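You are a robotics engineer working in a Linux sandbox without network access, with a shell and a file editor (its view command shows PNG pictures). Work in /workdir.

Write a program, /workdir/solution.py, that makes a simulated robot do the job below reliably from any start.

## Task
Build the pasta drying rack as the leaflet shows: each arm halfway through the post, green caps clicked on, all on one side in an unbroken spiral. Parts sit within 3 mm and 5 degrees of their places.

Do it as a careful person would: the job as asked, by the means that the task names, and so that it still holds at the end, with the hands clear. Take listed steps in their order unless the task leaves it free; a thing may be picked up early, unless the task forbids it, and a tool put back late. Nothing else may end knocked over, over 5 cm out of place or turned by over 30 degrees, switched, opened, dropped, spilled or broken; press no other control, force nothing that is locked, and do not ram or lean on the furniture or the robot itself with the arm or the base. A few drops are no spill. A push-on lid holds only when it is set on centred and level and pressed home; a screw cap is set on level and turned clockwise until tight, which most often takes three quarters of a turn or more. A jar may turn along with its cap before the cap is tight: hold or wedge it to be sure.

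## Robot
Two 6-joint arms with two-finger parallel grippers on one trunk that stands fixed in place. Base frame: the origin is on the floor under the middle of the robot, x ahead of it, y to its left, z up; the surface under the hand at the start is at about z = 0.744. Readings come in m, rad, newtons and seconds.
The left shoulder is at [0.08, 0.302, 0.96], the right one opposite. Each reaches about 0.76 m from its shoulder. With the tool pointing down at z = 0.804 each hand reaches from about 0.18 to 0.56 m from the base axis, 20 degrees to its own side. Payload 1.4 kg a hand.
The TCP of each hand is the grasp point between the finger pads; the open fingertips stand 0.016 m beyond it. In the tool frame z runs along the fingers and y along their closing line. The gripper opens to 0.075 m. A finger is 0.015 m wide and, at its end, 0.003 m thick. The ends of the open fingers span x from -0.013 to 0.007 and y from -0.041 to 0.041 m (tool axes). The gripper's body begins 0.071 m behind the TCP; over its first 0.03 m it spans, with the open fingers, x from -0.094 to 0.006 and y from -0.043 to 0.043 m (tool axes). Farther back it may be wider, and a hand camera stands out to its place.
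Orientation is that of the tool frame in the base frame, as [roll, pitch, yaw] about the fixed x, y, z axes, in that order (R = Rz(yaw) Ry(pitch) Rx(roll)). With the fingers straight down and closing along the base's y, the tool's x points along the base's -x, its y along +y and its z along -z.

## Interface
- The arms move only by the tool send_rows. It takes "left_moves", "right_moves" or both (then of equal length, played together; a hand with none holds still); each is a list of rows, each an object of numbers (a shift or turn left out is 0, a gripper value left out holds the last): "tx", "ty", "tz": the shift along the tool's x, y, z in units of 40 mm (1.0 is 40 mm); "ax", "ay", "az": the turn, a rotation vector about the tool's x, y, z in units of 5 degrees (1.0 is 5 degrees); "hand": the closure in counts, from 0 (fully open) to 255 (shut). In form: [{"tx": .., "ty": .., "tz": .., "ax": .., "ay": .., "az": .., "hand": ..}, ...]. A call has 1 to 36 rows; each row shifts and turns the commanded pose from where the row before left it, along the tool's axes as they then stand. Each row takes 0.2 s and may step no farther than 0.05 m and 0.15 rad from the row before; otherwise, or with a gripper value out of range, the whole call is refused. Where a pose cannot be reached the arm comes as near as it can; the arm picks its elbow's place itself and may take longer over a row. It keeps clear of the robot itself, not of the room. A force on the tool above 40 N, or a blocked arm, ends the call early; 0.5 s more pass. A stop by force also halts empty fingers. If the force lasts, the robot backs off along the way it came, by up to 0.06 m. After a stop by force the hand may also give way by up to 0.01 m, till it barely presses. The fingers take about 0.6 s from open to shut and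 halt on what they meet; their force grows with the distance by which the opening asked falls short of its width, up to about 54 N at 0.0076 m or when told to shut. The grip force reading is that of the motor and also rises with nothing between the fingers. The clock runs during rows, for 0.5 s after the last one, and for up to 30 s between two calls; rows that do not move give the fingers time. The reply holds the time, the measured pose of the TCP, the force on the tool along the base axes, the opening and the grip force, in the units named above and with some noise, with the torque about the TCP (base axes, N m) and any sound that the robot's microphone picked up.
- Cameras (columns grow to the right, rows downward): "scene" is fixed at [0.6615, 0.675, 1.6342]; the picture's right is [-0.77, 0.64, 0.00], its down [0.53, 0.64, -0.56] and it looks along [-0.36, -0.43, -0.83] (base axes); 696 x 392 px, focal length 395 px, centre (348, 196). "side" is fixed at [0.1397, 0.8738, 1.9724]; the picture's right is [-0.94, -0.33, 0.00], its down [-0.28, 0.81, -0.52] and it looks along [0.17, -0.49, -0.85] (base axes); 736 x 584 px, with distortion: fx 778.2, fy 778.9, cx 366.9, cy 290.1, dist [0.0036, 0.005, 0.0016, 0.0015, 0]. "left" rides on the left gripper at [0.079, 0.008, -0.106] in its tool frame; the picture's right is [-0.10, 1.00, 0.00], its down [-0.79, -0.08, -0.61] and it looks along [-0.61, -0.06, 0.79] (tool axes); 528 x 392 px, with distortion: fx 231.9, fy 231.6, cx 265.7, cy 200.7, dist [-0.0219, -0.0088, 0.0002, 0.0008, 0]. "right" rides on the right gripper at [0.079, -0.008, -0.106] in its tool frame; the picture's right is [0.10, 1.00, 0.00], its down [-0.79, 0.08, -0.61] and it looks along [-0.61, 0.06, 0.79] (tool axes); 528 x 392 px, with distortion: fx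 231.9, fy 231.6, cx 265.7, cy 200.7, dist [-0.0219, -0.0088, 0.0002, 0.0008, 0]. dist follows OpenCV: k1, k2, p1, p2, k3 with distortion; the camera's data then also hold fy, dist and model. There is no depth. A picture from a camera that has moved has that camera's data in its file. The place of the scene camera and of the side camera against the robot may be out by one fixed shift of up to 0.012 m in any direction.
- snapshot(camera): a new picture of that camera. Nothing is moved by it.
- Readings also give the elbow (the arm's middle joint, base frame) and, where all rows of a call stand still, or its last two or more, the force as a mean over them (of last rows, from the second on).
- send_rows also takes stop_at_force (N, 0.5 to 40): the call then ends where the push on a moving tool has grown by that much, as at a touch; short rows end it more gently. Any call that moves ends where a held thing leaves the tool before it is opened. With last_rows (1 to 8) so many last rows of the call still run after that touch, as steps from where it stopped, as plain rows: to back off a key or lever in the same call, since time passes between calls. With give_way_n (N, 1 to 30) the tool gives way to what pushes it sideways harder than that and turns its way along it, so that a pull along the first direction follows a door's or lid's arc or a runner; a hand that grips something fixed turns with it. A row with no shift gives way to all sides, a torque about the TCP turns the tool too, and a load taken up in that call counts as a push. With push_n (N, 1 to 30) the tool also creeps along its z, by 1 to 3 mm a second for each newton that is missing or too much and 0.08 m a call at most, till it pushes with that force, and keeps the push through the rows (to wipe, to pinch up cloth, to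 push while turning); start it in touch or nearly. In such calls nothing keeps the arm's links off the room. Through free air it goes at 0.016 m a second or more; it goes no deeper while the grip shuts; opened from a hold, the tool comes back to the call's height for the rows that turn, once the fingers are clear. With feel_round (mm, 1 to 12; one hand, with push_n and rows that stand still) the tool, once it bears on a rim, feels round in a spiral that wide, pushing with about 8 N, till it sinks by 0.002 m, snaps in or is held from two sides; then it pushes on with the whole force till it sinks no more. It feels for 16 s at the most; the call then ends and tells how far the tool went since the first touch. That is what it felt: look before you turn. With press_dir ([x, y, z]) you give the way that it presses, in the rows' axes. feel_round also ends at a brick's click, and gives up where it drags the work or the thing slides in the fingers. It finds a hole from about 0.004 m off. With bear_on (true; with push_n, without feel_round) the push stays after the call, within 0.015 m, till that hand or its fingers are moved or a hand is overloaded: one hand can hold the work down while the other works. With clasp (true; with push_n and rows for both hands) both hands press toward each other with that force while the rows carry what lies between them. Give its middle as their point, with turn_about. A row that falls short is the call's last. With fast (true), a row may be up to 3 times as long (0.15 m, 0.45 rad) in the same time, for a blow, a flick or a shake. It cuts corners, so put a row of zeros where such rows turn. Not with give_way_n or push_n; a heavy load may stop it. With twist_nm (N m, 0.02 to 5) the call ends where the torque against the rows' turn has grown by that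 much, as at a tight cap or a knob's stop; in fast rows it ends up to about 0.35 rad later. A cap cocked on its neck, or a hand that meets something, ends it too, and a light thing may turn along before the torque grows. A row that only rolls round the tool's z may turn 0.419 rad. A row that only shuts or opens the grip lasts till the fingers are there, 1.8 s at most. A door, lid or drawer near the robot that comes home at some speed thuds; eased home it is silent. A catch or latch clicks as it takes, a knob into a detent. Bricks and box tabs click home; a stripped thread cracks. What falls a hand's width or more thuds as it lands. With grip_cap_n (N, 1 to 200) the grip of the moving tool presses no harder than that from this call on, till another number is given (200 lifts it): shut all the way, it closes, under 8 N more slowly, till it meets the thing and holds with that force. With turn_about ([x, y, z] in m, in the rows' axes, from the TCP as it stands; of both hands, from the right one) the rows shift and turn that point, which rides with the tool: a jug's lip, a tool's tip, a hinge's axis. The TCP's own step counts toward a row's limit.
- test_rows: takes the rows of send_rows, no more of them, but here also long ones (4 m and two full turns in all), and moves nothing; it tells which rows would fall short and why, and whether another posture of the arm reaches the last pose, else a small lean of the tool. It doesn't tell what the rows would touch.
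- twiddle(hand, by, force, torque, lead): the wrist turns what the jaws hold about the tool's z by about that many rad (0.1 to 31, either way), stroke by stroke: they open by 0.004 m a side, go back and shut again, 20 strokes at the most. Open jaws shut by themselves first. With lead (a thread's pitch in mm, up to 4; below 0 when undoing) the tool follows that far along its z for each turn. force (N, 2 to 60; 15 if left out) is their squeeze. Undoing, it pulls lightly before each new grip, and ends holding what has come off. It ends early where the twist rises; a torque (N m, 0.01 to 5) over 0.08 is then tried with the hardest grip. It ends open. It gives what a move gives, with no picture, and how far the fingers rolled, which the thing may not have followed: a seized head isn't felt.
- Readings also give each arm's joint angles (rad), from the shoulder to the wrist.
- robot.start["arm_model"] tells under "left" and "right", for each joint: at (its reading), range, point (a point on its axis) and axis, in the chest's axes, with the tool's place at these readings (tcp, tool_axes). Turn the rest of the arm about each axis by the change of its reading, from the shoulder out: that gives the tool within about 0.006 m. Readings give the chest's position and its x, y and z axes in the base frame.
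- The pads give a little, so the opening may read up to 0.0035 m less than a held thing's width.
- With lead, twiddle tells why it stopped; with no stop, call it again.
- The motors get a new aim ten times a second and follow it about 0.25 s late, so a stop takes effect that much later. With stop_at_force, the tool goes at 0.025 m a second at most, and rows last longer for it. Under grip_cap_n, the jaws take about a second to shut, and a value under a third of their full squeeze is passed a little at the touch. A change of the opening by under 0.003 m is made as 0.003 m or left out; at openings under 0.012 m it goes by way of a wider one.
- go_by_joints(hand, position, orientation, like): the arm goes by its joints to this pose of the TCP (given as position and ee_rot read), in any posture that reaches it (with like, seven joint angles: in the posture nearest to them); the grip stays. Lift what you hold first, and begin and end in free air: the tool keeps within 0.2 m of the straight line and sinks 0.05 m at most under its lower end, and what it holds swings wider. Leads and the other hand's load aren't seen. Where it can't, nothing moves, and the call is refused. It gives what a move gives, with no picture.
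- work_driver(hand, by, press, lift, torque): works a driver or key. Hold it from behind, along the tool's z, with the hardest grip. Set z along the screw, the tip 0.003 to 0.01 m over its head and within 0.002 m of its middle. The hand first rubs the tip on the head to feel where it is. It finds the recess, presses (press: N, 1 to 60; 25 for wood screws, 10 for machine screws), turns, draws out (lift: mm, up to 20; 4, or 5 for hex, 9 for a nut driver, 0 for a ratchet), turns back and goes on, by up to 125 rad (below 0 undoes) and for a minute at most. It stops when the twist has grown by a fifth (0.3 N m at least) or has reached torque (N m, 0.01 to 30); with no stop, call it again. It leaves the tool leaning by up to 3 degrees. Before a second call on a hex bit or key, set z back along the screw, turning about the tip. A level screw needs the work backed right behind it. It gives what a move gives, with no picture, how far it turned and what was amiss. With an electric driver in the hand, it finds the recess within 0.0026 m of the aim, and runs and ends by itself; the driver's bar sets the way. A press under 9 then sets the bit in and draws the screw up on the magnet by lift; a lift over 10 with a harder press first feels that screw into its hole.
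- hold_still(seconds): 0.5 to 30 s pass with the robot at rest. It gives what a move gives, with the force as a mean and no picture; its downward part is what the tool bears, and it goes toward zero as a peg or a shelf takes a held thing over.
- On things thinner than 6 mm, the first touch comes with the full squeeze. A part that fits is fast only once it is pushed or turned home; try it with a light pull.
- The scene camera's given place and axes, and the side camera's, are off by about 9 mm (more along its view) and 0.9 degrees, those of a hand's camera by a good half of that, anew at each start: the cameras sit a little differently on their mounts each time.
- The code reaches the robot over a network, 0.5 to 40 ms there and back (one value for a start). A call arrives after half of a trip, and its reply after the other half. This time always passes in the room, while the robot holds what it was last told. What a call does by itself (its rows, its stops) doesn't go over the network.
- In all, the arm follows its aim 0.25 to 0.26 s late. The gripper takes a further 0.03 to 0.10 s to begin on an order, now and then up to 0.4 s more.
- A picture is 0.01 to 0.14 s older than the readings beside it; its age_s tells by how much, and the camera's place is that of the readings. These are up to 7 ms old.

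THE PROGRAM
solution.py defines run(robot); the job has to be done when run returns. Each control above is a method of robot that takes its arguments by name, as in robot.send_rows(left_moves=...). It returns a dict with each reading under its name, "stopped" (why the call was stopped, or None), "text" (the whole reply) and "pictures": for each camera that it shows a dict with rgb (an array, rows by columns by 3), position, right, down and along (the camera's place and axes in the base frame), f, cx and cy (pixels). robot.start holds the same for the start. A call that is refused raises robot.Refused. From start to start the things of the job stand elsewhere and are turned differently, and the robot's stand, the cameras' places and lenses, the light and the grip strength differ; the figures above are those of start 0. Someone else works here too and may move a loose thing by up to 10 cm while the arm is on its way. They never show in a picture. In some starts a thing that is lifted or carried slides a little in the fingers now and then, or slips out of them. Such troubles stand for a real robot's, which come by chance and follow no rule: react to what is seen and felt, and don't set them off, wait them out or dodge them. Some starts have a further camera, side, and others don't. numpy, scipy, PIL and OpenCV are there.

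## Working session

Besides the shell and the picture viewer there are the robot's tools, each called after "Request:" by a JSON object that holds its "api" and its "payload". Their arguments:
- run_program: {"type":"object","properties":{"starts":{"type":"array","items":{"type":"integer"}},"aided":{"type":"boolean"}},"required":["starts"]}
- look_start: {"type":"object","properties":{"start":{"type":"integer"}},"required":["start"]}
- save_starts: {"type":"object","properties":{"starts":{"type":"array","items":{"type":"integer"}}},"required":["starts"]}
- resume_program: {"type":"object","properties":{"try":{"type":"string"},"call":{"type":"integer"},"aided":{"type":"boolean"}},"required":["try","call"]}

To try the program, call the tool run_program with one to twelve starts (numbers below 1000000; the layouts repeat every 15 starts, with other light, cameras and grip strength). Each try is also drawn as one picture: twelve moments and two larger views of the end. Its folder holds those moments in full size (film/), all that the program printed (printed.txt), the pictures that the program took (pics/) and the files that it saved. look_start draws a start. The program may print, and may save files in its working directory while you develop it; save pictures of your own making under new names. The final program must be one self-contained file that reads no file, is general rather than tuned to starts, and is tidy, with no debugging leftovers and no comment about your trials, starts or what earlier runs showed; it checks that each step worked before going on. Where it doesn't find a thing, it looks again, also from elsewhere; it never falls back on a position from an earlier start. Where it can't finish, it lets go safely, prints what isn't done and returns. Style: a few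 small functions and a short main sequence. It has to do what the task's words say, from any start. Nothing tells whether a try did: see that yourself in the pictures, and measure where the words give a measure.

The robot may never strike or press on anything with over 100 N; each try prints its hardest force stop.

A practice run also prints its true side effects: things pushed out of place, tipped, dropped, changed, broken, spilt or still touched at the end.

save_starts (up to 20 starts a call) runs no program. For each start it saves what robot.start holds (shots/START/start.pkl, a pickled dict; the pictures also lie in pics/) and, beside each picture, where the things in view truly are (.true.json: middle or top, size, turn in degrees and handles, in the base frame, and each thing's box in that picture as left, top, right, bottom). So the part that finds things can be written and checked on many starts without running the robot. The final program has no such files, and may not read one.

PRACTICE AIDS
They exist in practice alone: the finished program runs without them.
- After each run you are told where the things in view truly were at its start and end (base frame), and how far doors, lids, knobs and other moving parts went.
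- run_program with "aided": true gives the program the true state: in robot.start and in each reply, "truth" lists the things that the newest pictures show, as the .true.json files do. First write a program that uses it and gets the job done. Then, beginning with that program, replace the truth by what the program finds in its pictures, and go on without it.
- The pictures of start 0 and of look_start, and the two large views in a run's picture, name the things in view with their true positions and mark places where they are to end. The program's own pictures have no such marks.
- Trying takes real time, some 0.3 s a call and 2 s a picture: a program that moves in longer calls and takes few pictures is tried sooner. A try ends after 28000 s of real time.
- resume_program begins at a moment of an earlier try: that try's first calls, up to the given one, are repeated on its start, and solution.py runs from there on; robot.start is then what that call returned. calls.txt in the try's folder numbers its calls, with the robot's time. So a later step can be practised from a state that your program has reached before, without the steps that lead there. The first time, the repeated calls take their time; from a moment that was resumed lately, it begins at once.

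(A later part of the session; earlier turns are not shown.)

View /workdir/tmp/a.png

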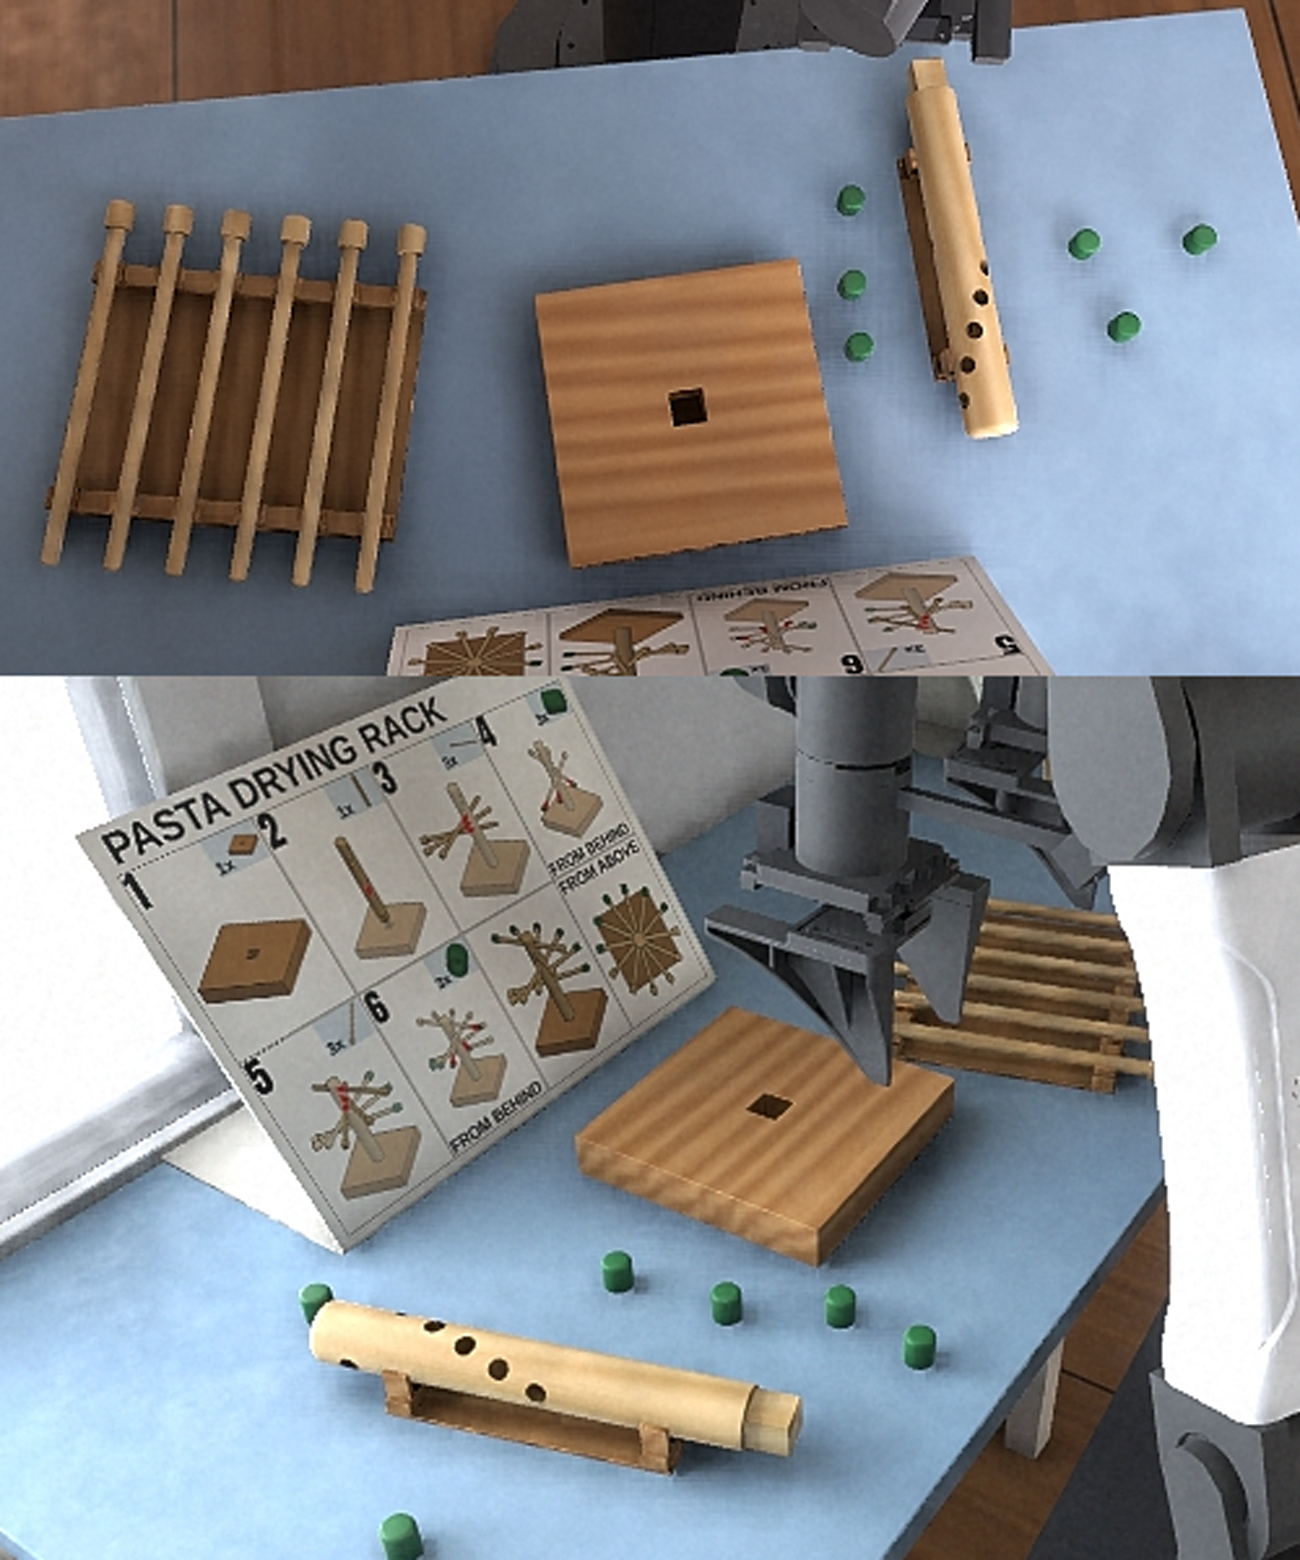

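```bash
cd /workdir && cat > solution.py <<'EOF'
import numpy as np, time, os, pickle
from scipy.spatial.transform import Rotation as Rot
np.set_printoptions(precision=4, suppress=True, linewidth=160)

def pose(r, h):
    return np.array(r[h+'_position']), Rot.from_euler('xyz', r[h+'_ee_rot']).as_matrix()

def run(robot):
    print(os.getcwd(), os.listdir('.'))
    r = robot.start
    print(list(r.keys()))
    print(r.get('truth'))
    def show(tag, r):
        print(tag, r['time_s'], r['left_position'], r['left_ee_rot'], r['left_ft_force'], r['left_torque'], r['left_joint angles'], r['stopped'], list(r['pictures']))
    show('start', r)
    t=time.time()
    r = robot.send_rows(left_moves=[{'tx':0}]); print(time.time()-t); print(r['text']); print(list(r.keys())); print(r.get('truth'))
    show('still', r)
    r = robot.send_rows(left_moves=[{'tx':-1}]*2); show('fwd80', r)
    for i in range(3):
        r = robot.send_rows(left_moves=[{'tx':0}]); show('still', r)
    for i in range(8):
        r = robot.send_rows(left_moves=[{'tx':0.025}]); show('back1', r)
    for i in range(8):
        r = robot.send_rows(left_moves=[{'ty':0.025}]); show('y+1', r)
    for i in range(8):
        r = robot.send_rows(left_moves=[{'tz':0.025}]); show('z-1', r)
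    r = robot.send_rows(left_moves=[{'tz':1}]*3); show('down120', r)
    t=time.time()
    r = robot.snapshot(camera='left'); print(time.time()-t); print(r['text']); print(list(r.keys()))
    r = robot.test_rows(left_moves=[{'tx':-20}]); print(r)
    r = robot.hold_still(seconds=1); print(r)
EOF
```

```text
(no output)
```

Request:
{"api": "run_program", "payload": {"starts": [0], "aided": true}}

```text
start 0: the program ran to its end; ended at 24 s after 33 calls; force stops 0; side effects: none; picture: runs/002_start0/film.png
truly, at the start (base frame, m): drying rack base middle [0.411, 0.176, 0.762], turned -17.0 degrees; drying rack post middle [0.414, 0.342, 0.777], turned -95.0 degrees; drying rack arm middle [0.377, -0.06, 0.764], turned -76.0 degrees; drying rack arm middle [0.388, -0.104, 0.764], turned -76.0 degrees; drying rack arm middle [0.398, -0.147, 0.764], turned -76.0 degrees; drying rack arm middle [0.409, -0.192, 0.764], turned -76.0 degrees; drying rack arm middle [0.419, -0.235, 0.764], turned -76.0 degrees; drying rack arm middle [0.43, -0.278, 0.764], turned -76.0 degrees; arm end cap middle [0.418, 0.414, 0.755], turned -100.0 degrees; arm end cap middle [0.322, 0.543, 0.755], turned -92.0 degrees; arm end cap middle [0.532, 0.529, 0.755], turned 78.0 degrees; arm end cap middle [0.436, 0.46, 0.755], turned -40.0 degrees; arm end cap middle [0.492, 0.413, 0.755], turned -110.0 degrees; arm end cap middle [0.568, 0.252, 0.755], turned 35.0 degrees; post rest middle [0.424, 0.341, 0.76], turned -95.0 degrees; dowel rest middle [0.407, -0.168, 0.754], turned -76.0 degrees
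truly, at the end (base frame, m): drying rack base middle [0.411, 0.176, 0.762], turned -17.0 degrees; drying rack post middle [0.414, 0.342, 0.777], turned -95.0 degrees; drying rack arm middle [0.377, -0.06, 0.764], turned -76.0 degrees; drying rack arm middle [0.388, -0.104, 0.764], turned -76.0 degrees; drying rack arm middle [0.398, -0.147, 0.764], turned -76.0 degrees; drying rack arm middle [0.409, -0.192, 0.764], turned -76.0 degrees; drying rack arm middle [0.419, -0.235, 0.764], turned -76.0 degrees; drying rack arm middle [0.43, -0.278, 0.764], turned -76.0 degrees; arm end cap middle [0.418, 0.414, 0.755], turned -100.0 degrees; arm end cap middle [0.322, 0.543, 0.755], turned -92.0 degrees; arm end cap middle [0.532, 0.529, 0.755], turned 78.0 degrees; arm end cap middle [0.436, 0.46, 0.755], turned -40.0 degrees; arm end cap middle [0.492, 0.413, 0.755], turned -110.0 degrees; arm end cap middle [0.568, 0.252, 0.755], turned 35.0 degrees; post rest middle [0.424, 0.341, 0.76], turned -95.0 degrees; dowel rest middle [0.407, -0.168, 0.754], turned -76.0 degrees
566, 0.859], 'right_elbow': [0.154, -0.1901, 1.193], 'chest position': [-0.0, -0.0, 0.9599], 'chest axes': [[1.0, 0.0, 0.0], [0.0, 1.0, 0.0], [0.0, 0.0, 1.0]], 'truth': [{'name': 'drying rack base', 'centre': [0.411, 0.176, 0.762], 'size': [0.2, 0.2, 0.036], 'yaw': -17.0, 'tilt': 0, 'foot_top_z': [0.744, 0.78]}, {'name': 'drying rack post', 'centre': [0.414, 0.342, 0.777], 'size': [0.038, 0.038, 0.295], 'yaw': -95.0, 'tilt': 90, 'foot_top_z': [0.757, 0.796]}, {'name': 'drying rack arm', 'centre': [0.377, -0.06, 0.764], 'size': [0.02, 0.02, 0.272], 'yaw': -76.0, 'tilt': 90, 'foot_top_z': [0.753, 0.774]}, {'name': 'drying rack arm', 'centre': [0.388, -0.104, 0.764], 'size': [0.02, 0.02, 0.272], 'yaw':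 -76.0, 'tilt': 90, 'foot_top_z': [0.753, 0.774]}, {'name': 'drying rack arm', 'centre': [0.398, -0.147, 0.764], 'size': [0.02, 0.02, 0.272], 'yaw': -76.0, 'tilt': 90, 'foot_top_z': [0.753, 0.774]}, {'name': 'drying rack arm', 'centre': [0.409, -0.192, 0.764], 'size': [0.02, 0.02, 0.272], 'yaw': -76.0, 'tilt': 90, 'foot_top_z': [0.753, 0.774]}, {'name': 'drying rack arm', 'centre': [0.419, -0.235, 0.764], 'size': [0.02, 0.02, 0.272], 'yaw': -76.0, 'tilt': 90, 'foot_top_z': [0.753, 0.774]}, {'name': 'drying rack arm', 'centre': [0.43, -0.278, 0.764], 'size': [0.02, 0.02, 0.272], 'yaw': -76.0, 'tilt': 90, 'foot_top_z': [0.753, 0.774]}, {'name': 'arm end cap', 'centre': [0.418, 0.414, 0.755], 'size': [0.02, 0.02, 0.022], 'yaw': -100.0, 'tilt': 0, 'foot_top_z': [0.744, 0.766]}, {'name': 'arm end cap', 'centre': [0.322, 0.543, 0.755], 'size': [0.02, 0.02, 0.022], 'yaw': -92.0, 'tilt': 0, 'foot_top_z': [0.744, 0.766]}, {'name': 'arm end cap', 'centre': [0.532, 0.529, 0.755], 'size': [0.02, 0.02, 0.022], 'yaw': 78.0, 'tilt': 0, 'foot_top_z': [0.744, 0.766]}, {'name': 'arm end cap', 'centre': [0.436, 0.46, 0.755], 'size': [0.02, 0.02, 0.022], 'yaw': -40.0, 'tilt': 0, 'foot_top_z': [0.744, 0.766]}, {'name': 'arm end cap', 'centre': [0.492, 0.413, 0.755], 'size': [0.02, 0.02, 0.022], 'yaw': -110.0, 'tilt': 0, 'foot_top_z': [0.744, 0.766]}, {'name': 'arm end cap', 'centre': [0.568, 0.252, 0.755], 'size': [0.02, 0.02, 0.022], 'yaw': 35.0, 'tilt': 0, 'foot_top_z': [0.744, 0.766]}, {'name': 'post rest', 'centre': [0.424, 0.341, 0.76], 'size': [0.054, 0.18, 0.033], 'yaw': -95.0, 'tilt': 0, 'foot_top_z': [0.744, 0.777]}, {'name': 'dowel rest', 'centre': [0.407, -0.168, 0.754], 'size': [0.253, 0.19, 0.02], 'yaw': -76.0, 'tilt': 0, 'foot_top_z': [0.744, 0.764]}], 'pictures': {}}
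```

```bash
cd /workdir && ls -R runs/002_start0 | head -40; cut -c1-330 runs/002_start0/printed.txt | grep -v "^right_\|^chest"; head -5 runs/002_start0/calls.txt
```

```text
runs/002_start0:
calls.txt
film
film.png
pics
printed.txt
solution.py

runs/002_start0/film:
00_0s.png
01_0s.png
02_5s.png
03_5s.png
04_11s.png
05_11s.png
06_16s.png
07_16s.png
08_21s.png
09_21s.png
10_24s.png
11_24s.png

runs/002_start0/pics:
000_left.json
000_left.png
000_right.json
000_right.png
000_scene.json
000_scene.png
000_side.json
000_side.png
035_left.json
035_left.png
/workdir/runs/002_start0 ['.link', 'solution.py', 'printed.txt', 'pics']
['stopped', 'text', 'time_s', 'left_position', 'left_ee_rot', 'left_ft_force', 'left_torque', 'left_grip_width', 'left_grip_force', 'left_joint angles', 'left_elbow', 'right_position', 'right_ee_rot', 'right_ft_force', 'right_torque', 'right_grip_width', 'right_grip_force', 'right_joint angles', 'right_elbow', 'chest position', 
[{'name': 'drying rack base', 'centre': [0.411, 0.176, 0.762], 'size': [0.2, 0.2, 0.036], 'yaw': -17.0, 'tilt': 0, 'foot_top_z': [0.744, 0.78]}, {'name': 'drying rack post', 'centre': [0.414, 0.342, 0.777], 'size': [0.038, 0.038, 0.295], 'yaw': -95.0, 'tilt': 90, 'foot_top_z': [0.757, 0.796]}, {'name': 'drying rack arm', 'centre
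start 0.0 [0.3394, 0.3267, 0.9775] [3.138, -0.002, -3.142] [0.0, 0.3, 0.0] [-0.01, 0.03, 0.0] [-0.08, 0.201, 0.0, 1.614, 1.326, 1.574, -0.08] None ['scene', 'right', 'left', 'side']
0.6846895217895508
time_s: 0.8
left_position: [0.3394, 0.3269, 0.9775]
left_ee_rot: [3.138, -0.002, -3.142]
left_ft_force: [-0.7, -0.3, 0.4]
left_mean force: [0.38, -0.02, 0.06]
left_torque: [0.03, 0.02, -0.03]
left_grip_width: 0.0749
left_grip_force: 0.0
left_joint angles: [-0.082, 0.201, 0.0, 1.614, 1.326, 1.574, -0.08]
left_elbow: [0.132, 0.3059, 1.219]
left joints allow a turn about the tool's z of: [2.094, -2.269]
['stopped', 'text', 'time_s', 'left_position', 'left_ee_rot', 'left_ft_force', 'left_mean force', 'left_torque', 'left_grip_width', 'left_grip_force', 'left_joint angles', 'left_elbow', 'right_position', 'right_ee_rot', 'right_ft_force', 'right_mean force', 'right_torque', 'right_grip_width', 'right_grip_force', 'right_joint ang
[{'name': 'drying rack base', 'centre': [0.411, 0.176, 0.762], 'size': [0.2, 0.2, 0.036], 'yaw': -17.0, 'tilt': 0, 'foot_top_z': [0.744, 0.78]}, {'name': 'drying rack post', 'centre': [0.414, 0.342, 0.777], 'size': [0.038, 0.038, 0.295], 'yaw': -95.0, 'tilt': 90, 'foot_top_z': [0.757, 0.796]}, {'name': 'drying rack arm', 'centre
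still 0.8 [0.3394, 0.3269, 0.9775] [3.138, -0.002, -3.142] [-0.7, -0.3, 0.4] [0.03, 0.02, -0.03] [-0.082, 0.201, 0.0, 1.614, 1.326, 1.574, -0.08] None []
fwd80 1.7 [0.4191, 0.3263, 0.977] [3.138, 0.0, -3.142] [-6.7, -0.7, -4.0] [0.0, -0.03, 0.0] [-0.065, 0.531, 0.0, 1.162, 1.449, 1.574, -0.065] None []
still 2.4 [0.4198, 0.3257, 0.977] [3.138, 0.002, 3.14] [-3.6, 0.2, -3.0] [0.02, -0.06, -0.01] [-0.063, 0.531, 0.0, 1.162, 1.447, 1.574, -0.065] None []
still 3.2 [0.4198, 0.3257, 0.977] [3.138, 0.002, 3.14] [-3.9, 0.0, -1.8] [0.01, -0.03, -0.04] [-0.063, 0.531, 0.0, 1.162, 1.447, 1.574, -0.065] None []
still 3.9 [0.4198, 0.3257, 0.977] [3.138, 0.002, 3.14] [-4.0, 0.7, -1.4] [0.02, -0.05, -0.03] [-0.063, 0.531, 0.0, 1.162, 1.447, 1.574, -0.065] None []
back1 4.7 [0.4195, 0.3261, 0.9771] [3.138, 0.002, -3.142] [-2.7, 0.3, -1.4] [0.0, -0.05, -0.05] [-0.065, 0.531, 0.0, 1.162, 1.447, 1.574, -0.065] None []
back1 5.4 [0.4196, 0.3267, 0.9772] [3.138, 0.002, -3.142] [1.7, 1.1, 1.0] [-0.02, 0.02, -0.01] [-0.065, 0.529, 0.0, 1.162, 1.447, 1.574, -0.065] None []
back1 6.1 [0.4186, 0.3268, 0.9763] [3.138, -0.002, -3.14] [2.2, -0.2, 0.4] [0.04, 0.01, 0.01] [-0.066, 0.529, 0.0, 1.168, 1.447, 1.574, -0.065] None []
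back1 6.9 [0.4166, 0.3266, 0.9757] [3.14, -0.007, 3.142] [3.1, -0.3, 0.6] [0.0, -0.02, 0.0] [-0.065, 0.524, 0.0, 1.178, 1.445, 1.574, -0.065] None []
back1 7.6 [0.4151, 0.3272, 0.9756] [3.14, -0.007, 3.142] [1.7, -0.2, 0.5] [-0.02, 0.03, 0.02] [-0.066, 0.52, 0.0, 1.187, 1.442, 1.574, -0.066] None []
back1 8.3 [0.4141, 0.3276, 0.9755] [3.14, -0.007, 3.142] [2.9, 0.1, 0.5] [0.02, -0.01, 0.02] [-0.068, 0.513, 0.0, 1.197, 1.438, 1.574, -0.068] None []
back1 9.1 [0.413, 0.327, 0.9763] [3.14, -0.005, 3.142] [2.4, 0.6, 1.3] [0.0, 0.0, -0.01] [-0.066, 0.508, 0.0, 1.201, 1.438, 1.574, -0.066] None []
back1 9.8 [0.4125, 0.3271, 0.9761] [3.14, -0.007, -3.142] [2.2, 0.1, 0.9] [0.02, -0.01, 0.02] [-0.068, 0.506, 0.0, 1.203, 1.438, 1.574, -0.068] None []
y+1 10.6 [0.4121, 0.3271, 0.9761] [3.14, -0.007, -3.142] [2.1, -0.3, 0.4] [-0.04, 0.01, 0.03] [-0.068, 0.504, 0.0, 1.208, 1.436, 1.574, -0.068] None []
y+1 11.3 [0.412, 0.3284, 0.9762] [3.14, -0.007, -3.142] [2.9, 0.2, -0.2] [-0.01, 0.0, 0.03] [-0.07, 0.504, 0.0, 1.208, 1.436, 1.574, -0.07] None []
y+1 12.0 [0.4117, 0.329, 0.9752] [3.14, -0.009, -3.142] [-2.0, -1.2, -1.3] [-0.02, 0.02, 0.0] [-0.072, 0.504, 0.0, 1.211, 1.433, 1.574, -0.072] None []
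y+1 12.8 [0.4116, 0.3292, 0.9753] [3.14, -0.009, -3.14] [0.5, -0.1, -0.5] [0.01, 0.0, 0.01] [-0.072, 0.504, 0.0, 1.211, 1.435, 1.574, -0.072] None []
y+1 13.5 [0.4116, 0.3302, 0.9759] [3.14, -0.005, -3.14] [2.7, 0.8, 0.9] [0.01, 0.0, 0.02] [-0.075, 0.503, 0.0, 1.211, 1.433, 1.574, -0.073] None []
y+1 14.3 [0.4114, 0.3311, 0.9759] [3.14, -0.007, -3.14] [0.0, -0.2, 0.2] [0.02, 0.03, 0.02] [-0.077, 0.503, 0.0, 1.211, 1.435, 1.574, -0.077] None []
y+1 15.0 [0.4114, 0.3319, 0.9758] [3.14, -0.007, -3.14] [1.2, -0.3, -0.2] [0.01, -0.02, 0.05] [-0.079, 0.503, 0.0, 1.211, 1.433, 1.574, -0.079] None []
y+1 15.7 [0.4113, 0.3334, 0.9755] [3.138, -0.005, -3.14] [1.9, -1.0, 0.9] [-0.01, 0.01, 0.03] [-0.082, 0.503, 0.0, 1.211, 1.433, 1.574, -0.082] None []
z-1 16.5 [0.4116, 0.3336, 0.9753] [3.138, -0.005, -3.14] [2.6, -0.1, 0.9] [-0.02, 0.01, 0.02] [-0.084, 0.503, 0.0, 1.215, 1.431, 1.574, -0.082] None []
z-1 17.2 [0.4114, 0.3334, 0.9746] [3.14, -0.007, -3.14] [2.3, -0.8, 1.3] [0.01, 0.01, 0.01] [-0.084, 0.503, 0.0, 1.216, 1.429, 1.574, -0.082] None []
z-1 18.0 [0.4118, 0.3348, 0.9737] [3.138, -0.005, -3.14] [1.8, 0.1, 1.0] [0.0, 0.02, 0.04] [-0.087, 0.503, 0.0, 1.22, 1.424, 1.574, -0.084] None []
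z-1 18.7 [0.4117, 0.3349, 0.9723] [3.138, -0.005, -3.14] [2.3, 0.6, 0.9] [-0.04, 0.04, 0.01] [-0.087, 0.503, 0.0, 1.225, 1.419, 1.574, -0.086] None []
z-1 19.4 [0.4116, 0.3351, 0.9718] [3.138, -0.005, -3.14] [1.7, -0.4, 0.3] [0.0, 0.02, 0.03] [-0.087, 0.503, 0.0, 1.227, 1.417, 1.574, -0.086] None []
z-1 20.2 [0.4114, 0.3348, 0.9703] [3.138, -0.005, -3.141] [1.8, 0.7, 0.7] [0.0, 0.03, 0.02] [-0.087, 0.503, 0.0, 1.234, 1.412, 1.574, -0.086] None []
z-1 20.9 [0.4124, 0.3349, 0.9694] [3.138, -0.003, -3.141] [1.6, 0.2, 1.1] [-0.05, 0.03, -0.02] [-0.087, 0.503, 0.0, 1.236, 1.407, 1.574, -0.086] None []
z-1 21.6 [0.4118, 0.3349, 0.9687] [3.138, -0.007, 3.141] [2.3, 1.3, 0.8] [-0.01, 0.04, 0.05] [-0.086, 0.503, 0.0, 1.241, 1.405, 1.574, -0.086] None []
down120 22.8 [0.4116, 0.3339, 0.851] [3.138, 0.004, -3.141] [2.0, 1.1, 2.0] [0.04, 0.03, -0.01] [-0.084, 0.564, 0.0, 1.618, 0.955, 1.574, -0.084] None []
0.47181034088134766
taken
['stopped', 'text', 'taken', 'truth', 'pictures']
{'stopped': None, 'text': 'left hand would fall short: row 1 (row 1: joint 4 at its end (1 is at the shoulder); short by 0.674 m and 0.0 rad; no clear posture reaches the last pose from here)', 'left hand would fall short': 'row 1 (row 1: joint 4 at its end (1 is at the shoulder); short by 0.674 m and 0.0 rad; no clear posture r
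{'stopped': None, 'text': 'time_s: 24.4\nleft_position: [0.4119, 0.3338, 0.851]\nleft_ee_rot: [3.138, 0.005, -3.141]\nleft_ft_force: [0.5, 0.7, 0.8]\nleft_mean force: [0.84, 0.07, 0.6]\nleft_torque: [0.0, 0.02, -0.02]\nleft_grip_width: 0.0749\nleft_grip_force: 0.1\nleft_joint angles: [-0.084, 0.564, 0.0, 1.618, 0.953, 1.574, -0.
1 0.8 s send_rows
2 1.7 s send_rows
3 2.4 s send_rows
4 3.2 s send_rows
5 3.9 s send_rows
```

View /workdir/runs/002_start0/film.png

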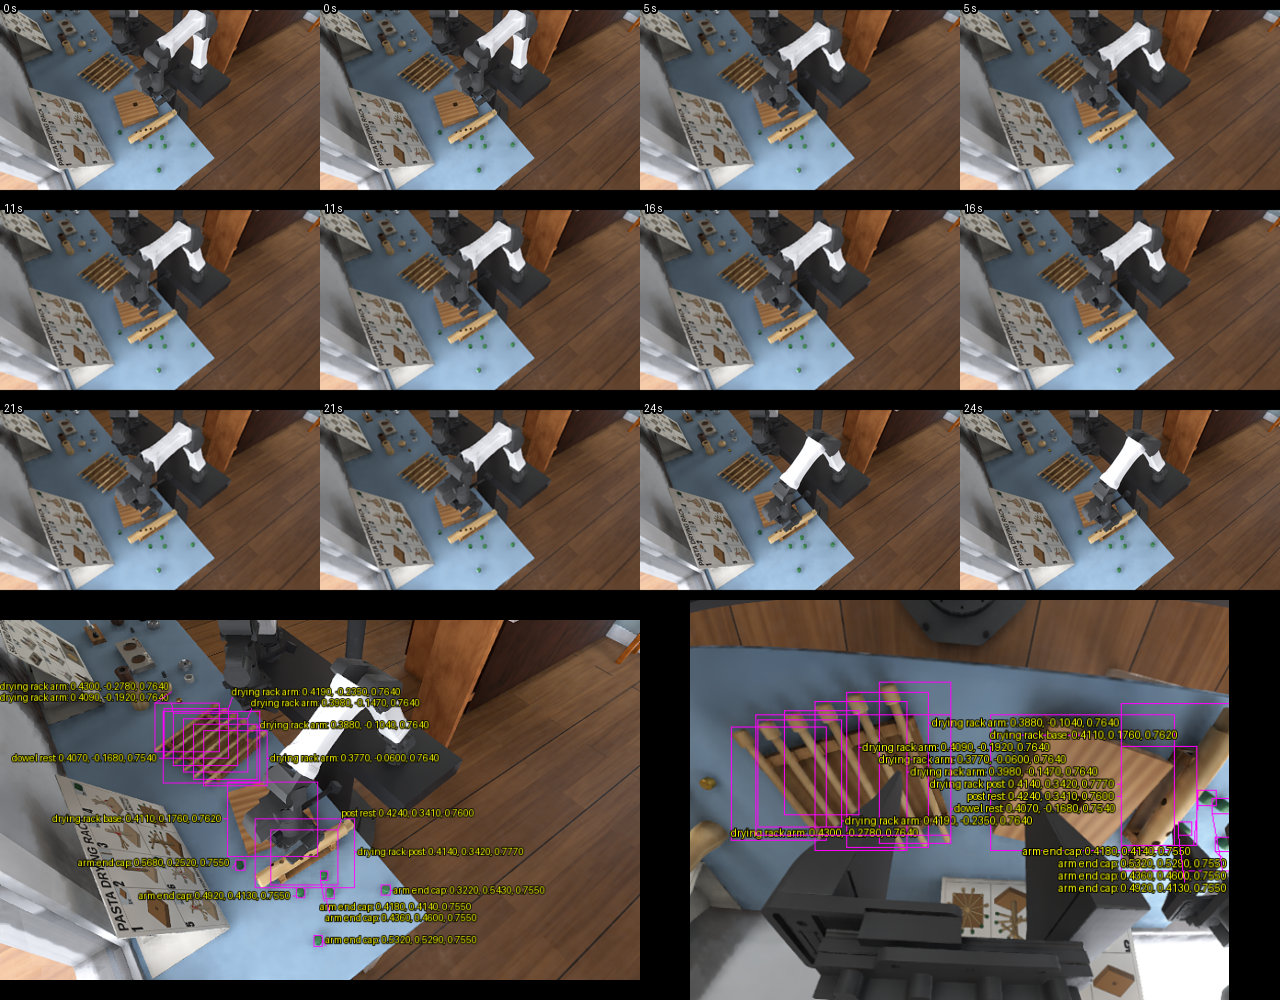

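```bash
mkdir -p /workdir/dev && cd /workdir && cat > dev/geo.py <<'EOF'
import pickle, numpy as np
from scipy.spatial.transform import Rotation as Rot
np.set_printoptions(precision=4, suppress=True, linewidth=160)
def fk(m,q):
    R=np.eye(3); t=np.zeros(3); pts=[]; axs=[]
    for i in range(7):
        a=np.array(m['axis'][i]); p=np.array(m['point'][i])
        pts.append(R@p+t); axs.append(R@a)
        if i==2: continue
        Q=Rot.from_rotvec(a/np.linalg.norm(a)*(q[i]-m['at'][i])).as_matrix()
        t=t+R@(p-Q@p); R=R@Q
    return R@np.array(m['tcp'])+t, R@np.array(m['tool_axes']).T, np.array(pts), np.array(axs)
for s in (0,4,9):
    d=pickle.load(open(f'shots/{s}/start.pkl','rb'))
    for h in ('left','right'):
        m=d['arm_model'][h]
        p,R,pts,axs=fk(m,[0,0,0,np.pi/2,0,np.pi/2,0])
        print(s,h,p); print(R); print(np.hstack([pts,axs]))
        print(Rot.from_euler('xyz',d[h+'_ee_rot']).as_matrix()-np.array(m['tool_axes']).T)
        c=d['pictures'][h]; Rr=Rot.from_euler('xyz',d[h+'_ee_rot']).as_matrix()
        print(Rr.T@(c['position']-d[h+'_position']), Rr.T@c['right'],Rr.T@c['down'],Rr.T@c['along'], c['f'],c['fy'],c['cx'],c['cy'],c['dist'])
    if s==4: break
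for s in range(15):
    d=pickle.load(open(f'shots/{s}/start.pkl','rb'))
    print(s,[(k,c['f'],c['cx'],c['cy'],c['rgb'].shape[:2]) for k,c in d['pictures'].items() if k!='scene'], d['pictures']['side']['position'])
EOF
python3 dev/geo.py
```

```text
0 left [0.5653 0.3    0.28  ]
[[-0.0001  0.      1.    ]
 [-0.0001  1.     -0.    ]
 [-1.     -0.0001 -0.0001]]
[[ 0.06    0.3    -0.0409  0.      0.     -1.    ]
 [ 0.08    0.3     0.     -0.      1.      0.    ]
 [ 0.08    0.3     0.      0.      0.      0.    ]
 [ 0.08    0.3     0.264  -0.      1.     -0.    ]
 [ 0.325   0.3     0.324  -0.      1.     -0.    ]
 [ 0.399   0.3     0.3635  0.0001  0.      1.    ]
 [ 0.4343  0.3     0.324  -1.      0.      0.0001]]
[[ 0.      0.0005 -0.0001]
 [ 0.0005 -0.      0.0008]
 [ 0.0001  0.0008  0.    ]]
[ 0.0789  0.0065 -0.1067] [-0.0969  0.9952 -0.0005] [-0.7875 -0.077  -0.6115] [-0.6087 -0.0588  0.7913] 231.9 231.6 265.7 200.7 [-0.0219 -0.0088  0.0002  0.0008  0.    ]
0 right [ 0.5653 -0.3     0.2801]
[[ 0.0001 -0.0001  1.    ]
 [ 0.0002  1.      0.0002]
 [-1.      0.0001  0.0001]]
[[ 0.06   -0.3    -0.0409  0.      0.      1.    ]
 [ 0.08   -0.3     0.     -0.0001  1.      0.    ]
 [ 0.08   -0.3     0.      0.      0.      0.    ]
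 [ 0.08   -0.3     0.264  -0.0001  1.     -0.    ]
 [ 0.325  -0.3     0.324  -0.0001  1.     -0.    ]
 [ 0.399  -0.3     0.3636  0.0001  0.     -1.    ]
 [ 0.4343 -0.3     0.3241  1.      0.0002  0.0001]]
[[ 0.     -0.0006 -0.0002]
 [-0.0006 -0.      0.0003]
 [ 0.0002  0.0003  0.    ]]
[ 0.0793 -0.0083 -0.1061] [ 0.0971  0.9953 -0.0013] [-0.7874  0.0759 -0.6117] [-0.6087  0.0604  0.7911] 231.9 231.6 265.7 200.7 [-0.0219 -0.0088  0.0002  0.0008  0.    ]
4 left [0.5653 0.3    0.28  ]
[[ 0.0001 -0.      1.    ]
 [-0.0001  1.      0.    ]
 [-1.     -0.0001  0.0001]]
[[ 0.06    0.3    -0.0409  0.      0.     -1.    ]
 [ 0.08    0.2999  0.     -0.0001  1.      0.    ]
 [ 0.08    0.2999  0.      0.      0.      0.    ]
 [ 0.08    0.3     0.264  -0.0001  1.     -0.    ]
 [ 0.325   0.3     0.324  -0.0001  1.     -0.    ]
 [ 0.399   0.3     0.3635 -0.0001 -0.      1.    ]
 [ 0.4342  0.3     0.324  -1.     -0.     -0.0001]]
[[ 0.     -0.0006  0.0007]
 [-0.0006 -0.0001  0.0009]
 [-0.0007  0.0009  0.0001]]
[ 0.079   0.0068 -0.1072] [-0.0974  0.9953  0.001 ] [-0.7879 -0.0765 -0.6111] [-0.6081 -0.0603  0.7916] 231.9 231.6 265.7 200.7 [-0.0219 -0.0088  0.0002  0.0008  0.    ]
4 right [ 0.5652 -0.3     0.28  ]
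[[-0.     -0.0001  1.    ]
 [-0.      1.      0.0001]
 [-1.      0.     -0.    ]]
[[ 0.06   -0.3    -0.0409  0.      0.      1.    ]
 [ 0.08   -0.2999 -0.      0.      1.      0.    ]
 [ 0.08   -0.2999 -0.      0.      0.      0.    ]
 [ 0.0799 -0.3     0.264   0.      1.      0.    ]
 [ 0.3249 -0.2999  0.324   0.      1.      0.    ]
 [ 0.3989 -0.3     0.3636 -0.     -0.0001 -1.    ]
 [ 0.4342 -0.2999  0.324   1.      0.0001 -0.    ]]
[[ 0.      0.0005 -0.0006]
 [ 0.0006  0.      0.0001]
 [ 0.0006  0.0001 -0.    ]]
[ 0.0794 -0.0088 -0.1061] [ 0.0986  0.995  -0.    ] [-0.7871  0.078  -0.6118] [-0.6089  0.0605  0.791 ] 231.9 231.6 265.7 200.7 [-0.0219 -0.0088  0.0002  0.0008  0.    ]
0 [('right', 231.9, 265.7, 200.7, (392, 528)), ('left', 231.9, 265.7, 200.7, (392, 528)), ('side', 778.2, 366.9, 290.1, (584, 736))] [0.1397 0.8738 1.9724]
1 [('right', 231.9, 265.7, 200.7, (392, 528)), ('left', 231.9, 265.7, 200.7, (392, 528)), ('side', 617.0, 366.9, 290.1, (584, 736))] [0.18   0.0096 1.835 ]
2 [('right', 231.9, 265.7, 200.7, (392, 528)), ('left', 231.9, 265.7, 200.7, (392, 528)), ('side', 762.5, 366.9, 290.1, (584, 736))] [ 0.125  -0.4386  1.6778]
3 [('right', 231.9, 265.7, 200.7, (392, 528)), ('left', 231.9, 265.7, 200.7, (392, 528)), ('side', 586.9, 366.9, 290.1, (584, 736))] [0.6893 0.7114 1.3965]
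4 [('right', 231.9, 265.7, 200.7, (392, 528)), ('left', 231.9, 265.7, 200.7, (392, 528)), ('side', 647.9, 366.9, 290.1, (584, 736))] [0.778  0.8053 1.4305]
5 [('right', 231.9, 265.7, 200.7, (392, 528)), ('left', 231.9, 265.7, 200.7, (392, 528)), ('side', 778.2, 366.9, 290.1, (584, 736))] [0.7027 1.2564 1.2604]
6 [('right', 231.9, 265.7, 200.7, (392, 528)), ('left', 231.9, 265.7, 200.7, (392, 528)), ('side', 702.4, 366.9, 290.1, (584, 736))] [ 0.2233 -0.8022  1.3781]
7 [('right', 231.9, 265.7, 200.7, (392, 528)), ('left', 231.9, 265.7, 200.7, (392, 528)), ('side', 524.1, 366.9, 290.1, (584, 736))] [0.6666 0.5964 1.6323]
8 [('right', 231.9, 265.7, 200.7, (392, 528)), ('left', 231.9, 265.7, 200.7, (392, 528)), ('side', 746.5, 366.9, 290.1, (584, 736))] [0.684  0.8562 1.8391]
9 [('right', 231.9, 265.7, 200.7, (392, 528)), ('left', 231.9, 265.7, 200.7, (392, 528)), ('side', 756.7, 366.9, 290.1, (584, 736))] [ 0.1684 -0.1559  1.7864]
10 [('right', 231.9, 265.7, 200.7, (392, 528)), ('left', 231.9, 265.7, 200.7, (392, 528)), ('side', 778.2, 366.9, 290.1, (584, 736))] [ 0.4641 -1.1015  1.5621]
11 [('right', 231.9, 265.7, 200.7, (392, 528)), ('left', 231.9, 265.7, 200.7, (392, 528)), ('side', 778.2, 366.9, 290.1, (584, 736))] [ 0.0609 -0.2857  2.1393]
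12 [('right', 231.9, 265.7, 200.7, (392, 528)), ('left', 231.9, 265.7, 200.7, (392, 528)), ('side', 636.9, 366.9, 290.1, (584, 736))] [ 0.2202 -0.5486  1.7027]
13 [('right', 231.9, 265.7, 200.7, (392, 528)), ('left', 231.9, 265.7, 200.7, (392, 528)), ('side', 735.9, 366.9, 290.1, (584, 736))] [-0.0626  0.8227  1.9582]
14 [('right', 231.9, 265.7, 200.7, (392, 528)), ('left', 231.9, 265.7, 200.7, (392, 528)), ('side', 592.9, 366.9, 290.1, (584, 736))] [ 0.5249 -0.8257  1.4842]
```

```bash
cd /workdir && cat > dev/kin.py <<'EOF'
import numpy as np, pickle, cv2
from scipy.spatial.transform import Rotation as Rot
np.set_printoptions(precision=4, suppress=True, linewidth=170)
D=np.pi/180
X,Y,Z=np.eye(3)
FOOT={'left':np.array([0.06,0.3,0.96]),'right':np.array([0.06,-0.3,0.96])}
LO=np.array([-2.58,-1.535,0.035,-1.535,-1.535,-2.059]); HI=np.array([2.58,2.059,3.054,1.535,1.535,2.059])
T0=np.array([[0,0,1.],[0,1,0],[-1,0,0]])
def rot(v): return cv2.Rodrigues(np.asarray(v,float))[0]
def rotvec(R): return Rot.from_matrix(R).as_rotvec()
def unit(v): v=np.asarray(v,float); return v/np.linalg.norm(v)
def frame(R=np.eye(3),p=(0,0,0)):
    T=np.eye(4); T[:3,:3]=R; T[:3,3]=p; return T
inv=np.linalg.inv
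def links(h,q):
    T=frame(p=FOOT[h]); out=[]
    for off,ax,a in zip(([0,0,0],[.02,0,0],[0,0,.264],[.245,0,.06],[.074,0,0],[.0353,0,0]),(Z,Y,Y,Y,Z,X),q-np.array([0,0,np.pi/2,0,0,0])):
        T=T@frame(rot(ax*a),off); out.append(T)
    out.append(T@frame(T0,[.131,0,0])); return out
def fk(h,q): return links(h,q)[-1]
def ik(h,T):
    z=T[:3,2]; w=T[:3,3]-.1663*z-FOOT[h]
    q1=np.arctan2(w[1],w[0]); Rz=rot(-Z*q1); z=Rz@z; w=Rz@w
    q5=np.arcsin(np.clip(z[1],-1,1)); pitch=np.arctan2(-z[2],z[0])
    r=w[0]-.02-.074*np.cos(pitch); hh=w[2]+.074*np.sin(pitch)
    a,b=.264,np.hypot(.245,.06); d=np.hypot(r,hh)
    c=(d*d-a*a-b*b)/(2*a*b)
    if abs(c)>1: return None
    bend=np.arccos(c)
    q2=np.arctan2(r,hh)-np.arctan2(b*np.sin(bend),a+b*np.cos(bend))
    q3=bend+np.arctan2(.06,.245)
    q4=pitch-q2-q3+np.pi/2
    M=(rot(Z*q1)@rot(Y*pitch)@rot(Z*q5)).T@T[:3,:3]@T0.T
    return np.array([q1,q2,q3,q4,q5,np.arctan2(M[2,1],M[1,1])])
def margin(h,T):
    q=ik(h,T)
    if q is None: return -9
    return min((q-LO).min(),(HI-q).min(),q[2]-0.24-0.2)
def tool(p,yaw=0,pitch=90,roll=0):
    return frame(rot(Z*yaw*D)@rot(Y*pitch*D)@rot(X*roll*D)@T0,p)
def read(r,h): return frame(Rot.from_euler('xyz',r[h+'_ee_rot']).as_matrix(),r[h+'_position'])
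def row(A,B):
    M=inv(A)@B; v=rotvec(M[:3,:3])/(5*D); t=M[:3,3]/.04
    return dict(zip(('tx','ty','tz','ax','ay','az'),map(float,[*t,*v])))
def between(A,B,s):
    return frame(A[:3,:3]@rot(s*rotvec(A[:3,:3].T@B[:3,:3])),A[:3,3]+s*(B[:3,3]-A[:3,3]))
def gap(A,B): return np.linalg.norm(A[:3,3]-B[:3,3]),np.linalg.norm(rotvec(A[:3,:3].T@B[:3,:3]))
class Bot:
    def __init__(s,robot):
        s.robot=robot; s.r=robot.start
        if 'left_position' not in s.r: s.r=robot.hold_still(seconds=0.5)
        s.cmd={h:read(s.r,h) for h in FOOT}; s.log=[]
    def pose(s,h): return read(s.r,h)
    def truth(s,name): return [t for t in s.r['truth'] if t['name'].endswith(name)]
    def play(s,h,path,**kw):
        for i in range(0,len(path),36):
            P=[s.cmd[h]]+path[i:i+36]
            s.r=s.robot.send_rows(**{h+'_moves':[row(a,b) for a,b in zip(P,P[1:])]},**kw)
            s.cmd[h]=P[-1]
            ex=[l for l in s.r['text'].split('\n') if not l.startswith(('left_','right_','time_s','chest','left joints','right joints'))]
            if ex: print('   #',ex)
            if s.r['stopped']:
                print('STOP',s.r['stopped']); s.cmd[h]=s.pose(h); return False
        return True
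    def line(s,h,T,step=.03,turn=.12,**kw):
        d,a=gap(s.cmd[h],T); n=int(max(d/step,a/turn))+1
        return s.play(h,[between(s.cmd[h],T,(i+1)/n) for i in range(n)],**kw)
    def swing(s,h,T,step=.035,turn=.13):
        assert margin(h,T)>0,(h,T,ik(h,T))
        q0,q1=ik(h,s.cmd[h]),ik(h,T); n=1
        while True:
            P=[fk(h,q0+(q1-q0)*i/n) for i in range(n+1)]
            g=np.array([gap(a,b) for a,b in zip(P,P[1:])]).max(0)
            if g[0]<step and g[1]<turn: break
            n+=1
        return s.play(h,P[1:])
    def shift(s,h,v,**kw):
        T=s.cmd[h].copy(); T[:3,3]+=v; return s.line(h,T,**kw)
    def grip(s,h,w,**kw):
        s.r=s.robot.send_rows(**{h+'_moves':[{'hand':float(np.clip(255*(1-w/.075),0,255))}]},**kw)
        return s.r[h+'_grip_width']
    def show(s,h,tag=''):
        T=s.pose(h); C=s.cmd[h]
        print(tag,h,s.r['time_s'],T[:3,3],'err',np.round((T[:3,3]-C[:3,3])*1e3,1),np.round(rotvec(T[:3,:3]@C[:3,:3].T)/D,1),'F',s.r[h+'_ft_force'],s.r[h+'_torque'],'w',s.r[h+'_grip_width'],s.r[h+'_grip_force'])
    def snap(s,cam,tag=''):
        p=s.robot.snapshot(camera=cam)
        s.log.append(dict(tag=tag,cam=cam,pic=p['pictures'][cam],truth=p.get('truth'),r={k:v for k,v in s.r.items() if k not in('pictures',)},cmd=dict(s.cmd)))
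        return p['pictures'][cam]
    def save(s): pickle.dump(s.log,open('log.pkl','wb'))
EOF
cat > solution.py <<'EOF'
import sys; sys.path.insert(0,'/workdir/dev')
from kin import *
def run(robot):
    b=Bot(robot)
    try:
        L,R='left','right'
        def v(h,T,tag,cams=None):
            b.swing(h,T); b.show(h,tag)
            for c in cams or [h]: b.snap(c,tag)
        v(R,tool([.30,-.17,.90],25,80),'heads')
        v(R,tool([.32,-.17,.82],14,70),'heads')
        v(R,tool([.45,-.15,.90],14,70),'mid')
        v(R,tool([.58,-.13,.82],14,70),'tips')
        v(R,tool([.45,-.15,1.0],14,60),'up')
        v(L,tool([.33,.35,.85],0,80),'tenon')
        v(L,tool([.35,.35,.835],0,55),'tenon')
        v(L,tool([.52,.335,.83],0,75),'holes')
        v(L,tool([.48,.176,.90],0,90),'socket')
        v(L,tool([.48,.176,.82],0,85),'socket')
        v(L,tool([.45,.2,1.0],0,45),'leaf')
        v(L,tool([.52,.2,0.98],0,65),'leaf')
        v(L,tool([.40,.45,0.90],0,90),'caps')
        v(L,tool([.37,.52,0.80],0,80),'caps')
        for w in (.038,.02,.012,0):
            print(b.grip(L,w)); b.snap(L,f'w{w}'); print(b.grip(R,w)); b.snap(R,f'w{w}')
        b.grip(R,.02); b.grip(L,.075)
        v(L,tool([.40,.45,0.98],0,70),'caps')
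        v(R,tool([.42,-.05,1.0],90,45),'each')
        v(L,tool([.36,.12,0.98],-50,30),'each',[L,R,'side'])
        v(R,tool([.45,-.05,1.0],0,0),'each',[L,'side'])
        v(L,tool([.36,.08,0.93],-80,30),'each',[L,R,'side'])
        v(R,tool([.45,-.05,1.0],0,0,90),'each',[L,'side'])
        v(R,tool([.45,-.05,1.0],0,0,-90),'each',[L,'side'])
    finally:
        b.save()
EOF
python3 - <<'EOF'
import sys; sys.path.insert(0,'/workdir/dev')
from kin import *
import re
d=pickle.load(open('/workdir/shots/0/start.pkl','rb'))
for h in FOOT: print(ik(h,read(d,h)), d[h+'_joint angles'], gap(fk(h,ik(h,read(d,h))),read(d,h)))
for m in re.finditer(r"v\((L|R),(tool\(.*?\))",open('/workdir/solution.py').read()):
    h={'L':'left','R':'right'}[m[1]]; T=eval(m[2]); print(m[0],round(margin(h,T),2),ik(h,T))
EOF
```

```text
[0.093  0.0337 1.8012 1.3083 0.0038 0.0935] [-0.08, 0.201, 0.0, 1.614, 1.326, 1.574, -0.08] (np.float64(2.2887833992611187e-16), np.float64(1.3766480713962068e-17))
[0.9547 0.3725 1.3936 1.3782 0.0066 0.9491] [0.864, 0.49, 0.0, 1.225, 1.429, 1.566, 0.859] (np.float64(2.2273819455527387e-16), np.float64(8.353497917622574e-17))
v(R,tool([.30,-.17,.90],25,80) 0.73 [ 0.5035 -0.0978  2.2571  0.8082 -0.0117  0.0662]
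v(R,tool([.32,-.17,.82],14,70) 0.51 [ 0.5162  0.0452  2.5471  0.2121 -0.092   0.2562]
v(R,tool([.45,-.15,.90],14,70) 0.9 [ 0.3865  0.3048  1.8538  0.6371 -0.0485  0.1336]
v(R,tool([.58,-.13,.82],14,70) 0.8 [ 0.3243  0.8937  1.2381  0.6617 -0.0273  0.0751]
v(R,tool([.45,-.15,1.0],14,60) 0.78 [ 0.3975  0.1024  1.7654  0.7553 -0.0764  0.1329]
v(L,tool([.33,.35,.85],0,80) 0.68 [ 0.2045  0.0078  2.3787  0.5841 -0.0353  0.2014]
v(L,tool([.35,.35,.835],0,55) 0.29 [ 0.2515 -0.0996  2.7649 -0.1196 -0.1432  0.2074]
v(L,tool([.52,.335,.83],0,75) 0.93 [ 0.0837  0.621   1.6526  0.6071 -0.0217  0.0809]
v(L,tool([.48,.176,.90],0,90) 0.3 [-0.2871  0.6842  1.2232  1.2342  0.     -0.2871]
v(L,tool([.48,.176,.82],0,85) 0.71 [-0.2968  0.6904  1.5461  0.8216  0.0255 -0.2957]
v(L,tool([.45,.2,1.0],0,45) 0.94 [-0.3518 -0.1043  2.119   0.3731  0.2462 -0.254 ]
v(L,tool([.52,.2,0.98],0,65) 0.65 [-0.2512  0.3873  1.4485  0.8815  0.1052 -0.2285]
v(L,tool([.40,.45,0.90],0,90) 0.45 [ 0.4155  0.4168  1.6388  1.086  -0.      0.4155]
v(L,tool([.37,.52,0.80],0,80) 1.0 [ 0.664   0.5028  1.9662  0.5346 -0.1072  0.6566]
v(L,tool([.40,.45,0.98],0,70) 0.58 [ 0.4872  0.0987  1.7757  0.956  -0.1608  0.4619]
v(R,tool([.42,-.05,1.0],90,45) 0.62 [ 0.3524  0.3402  1.5554  0.9136  0.7257 -1.0912]
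v(L,tool([.36,.12,0.98],-50,30) 0.46 [-0.3241 -0.3598  2.5891 -0.0636 -0.4686  0.2966]
v(R,tool([.45,-.05,1.0],0,0) 0.34 [ 0.8409  0.3717  2.3948 -1.1956 -0.8409  0.    ]
v(L,tool([.36,.08,0.93],-80,30) 0.64 [-0.277   0.0732  2.3801  0.0412 -0.8935  0.8007]
v(R,tool([.45,-.05,1.0],0,0,90) 0.34 [ 0.8409  0.3717  2.3948 -1.1956 -0.8409  1.5708]
v(R,tool([.45,-.05,1.0],0,0,-90) 0.34 [ 0.8409  0.3717  2.3948 -1.1956 -0.8409 -1.5708]
```

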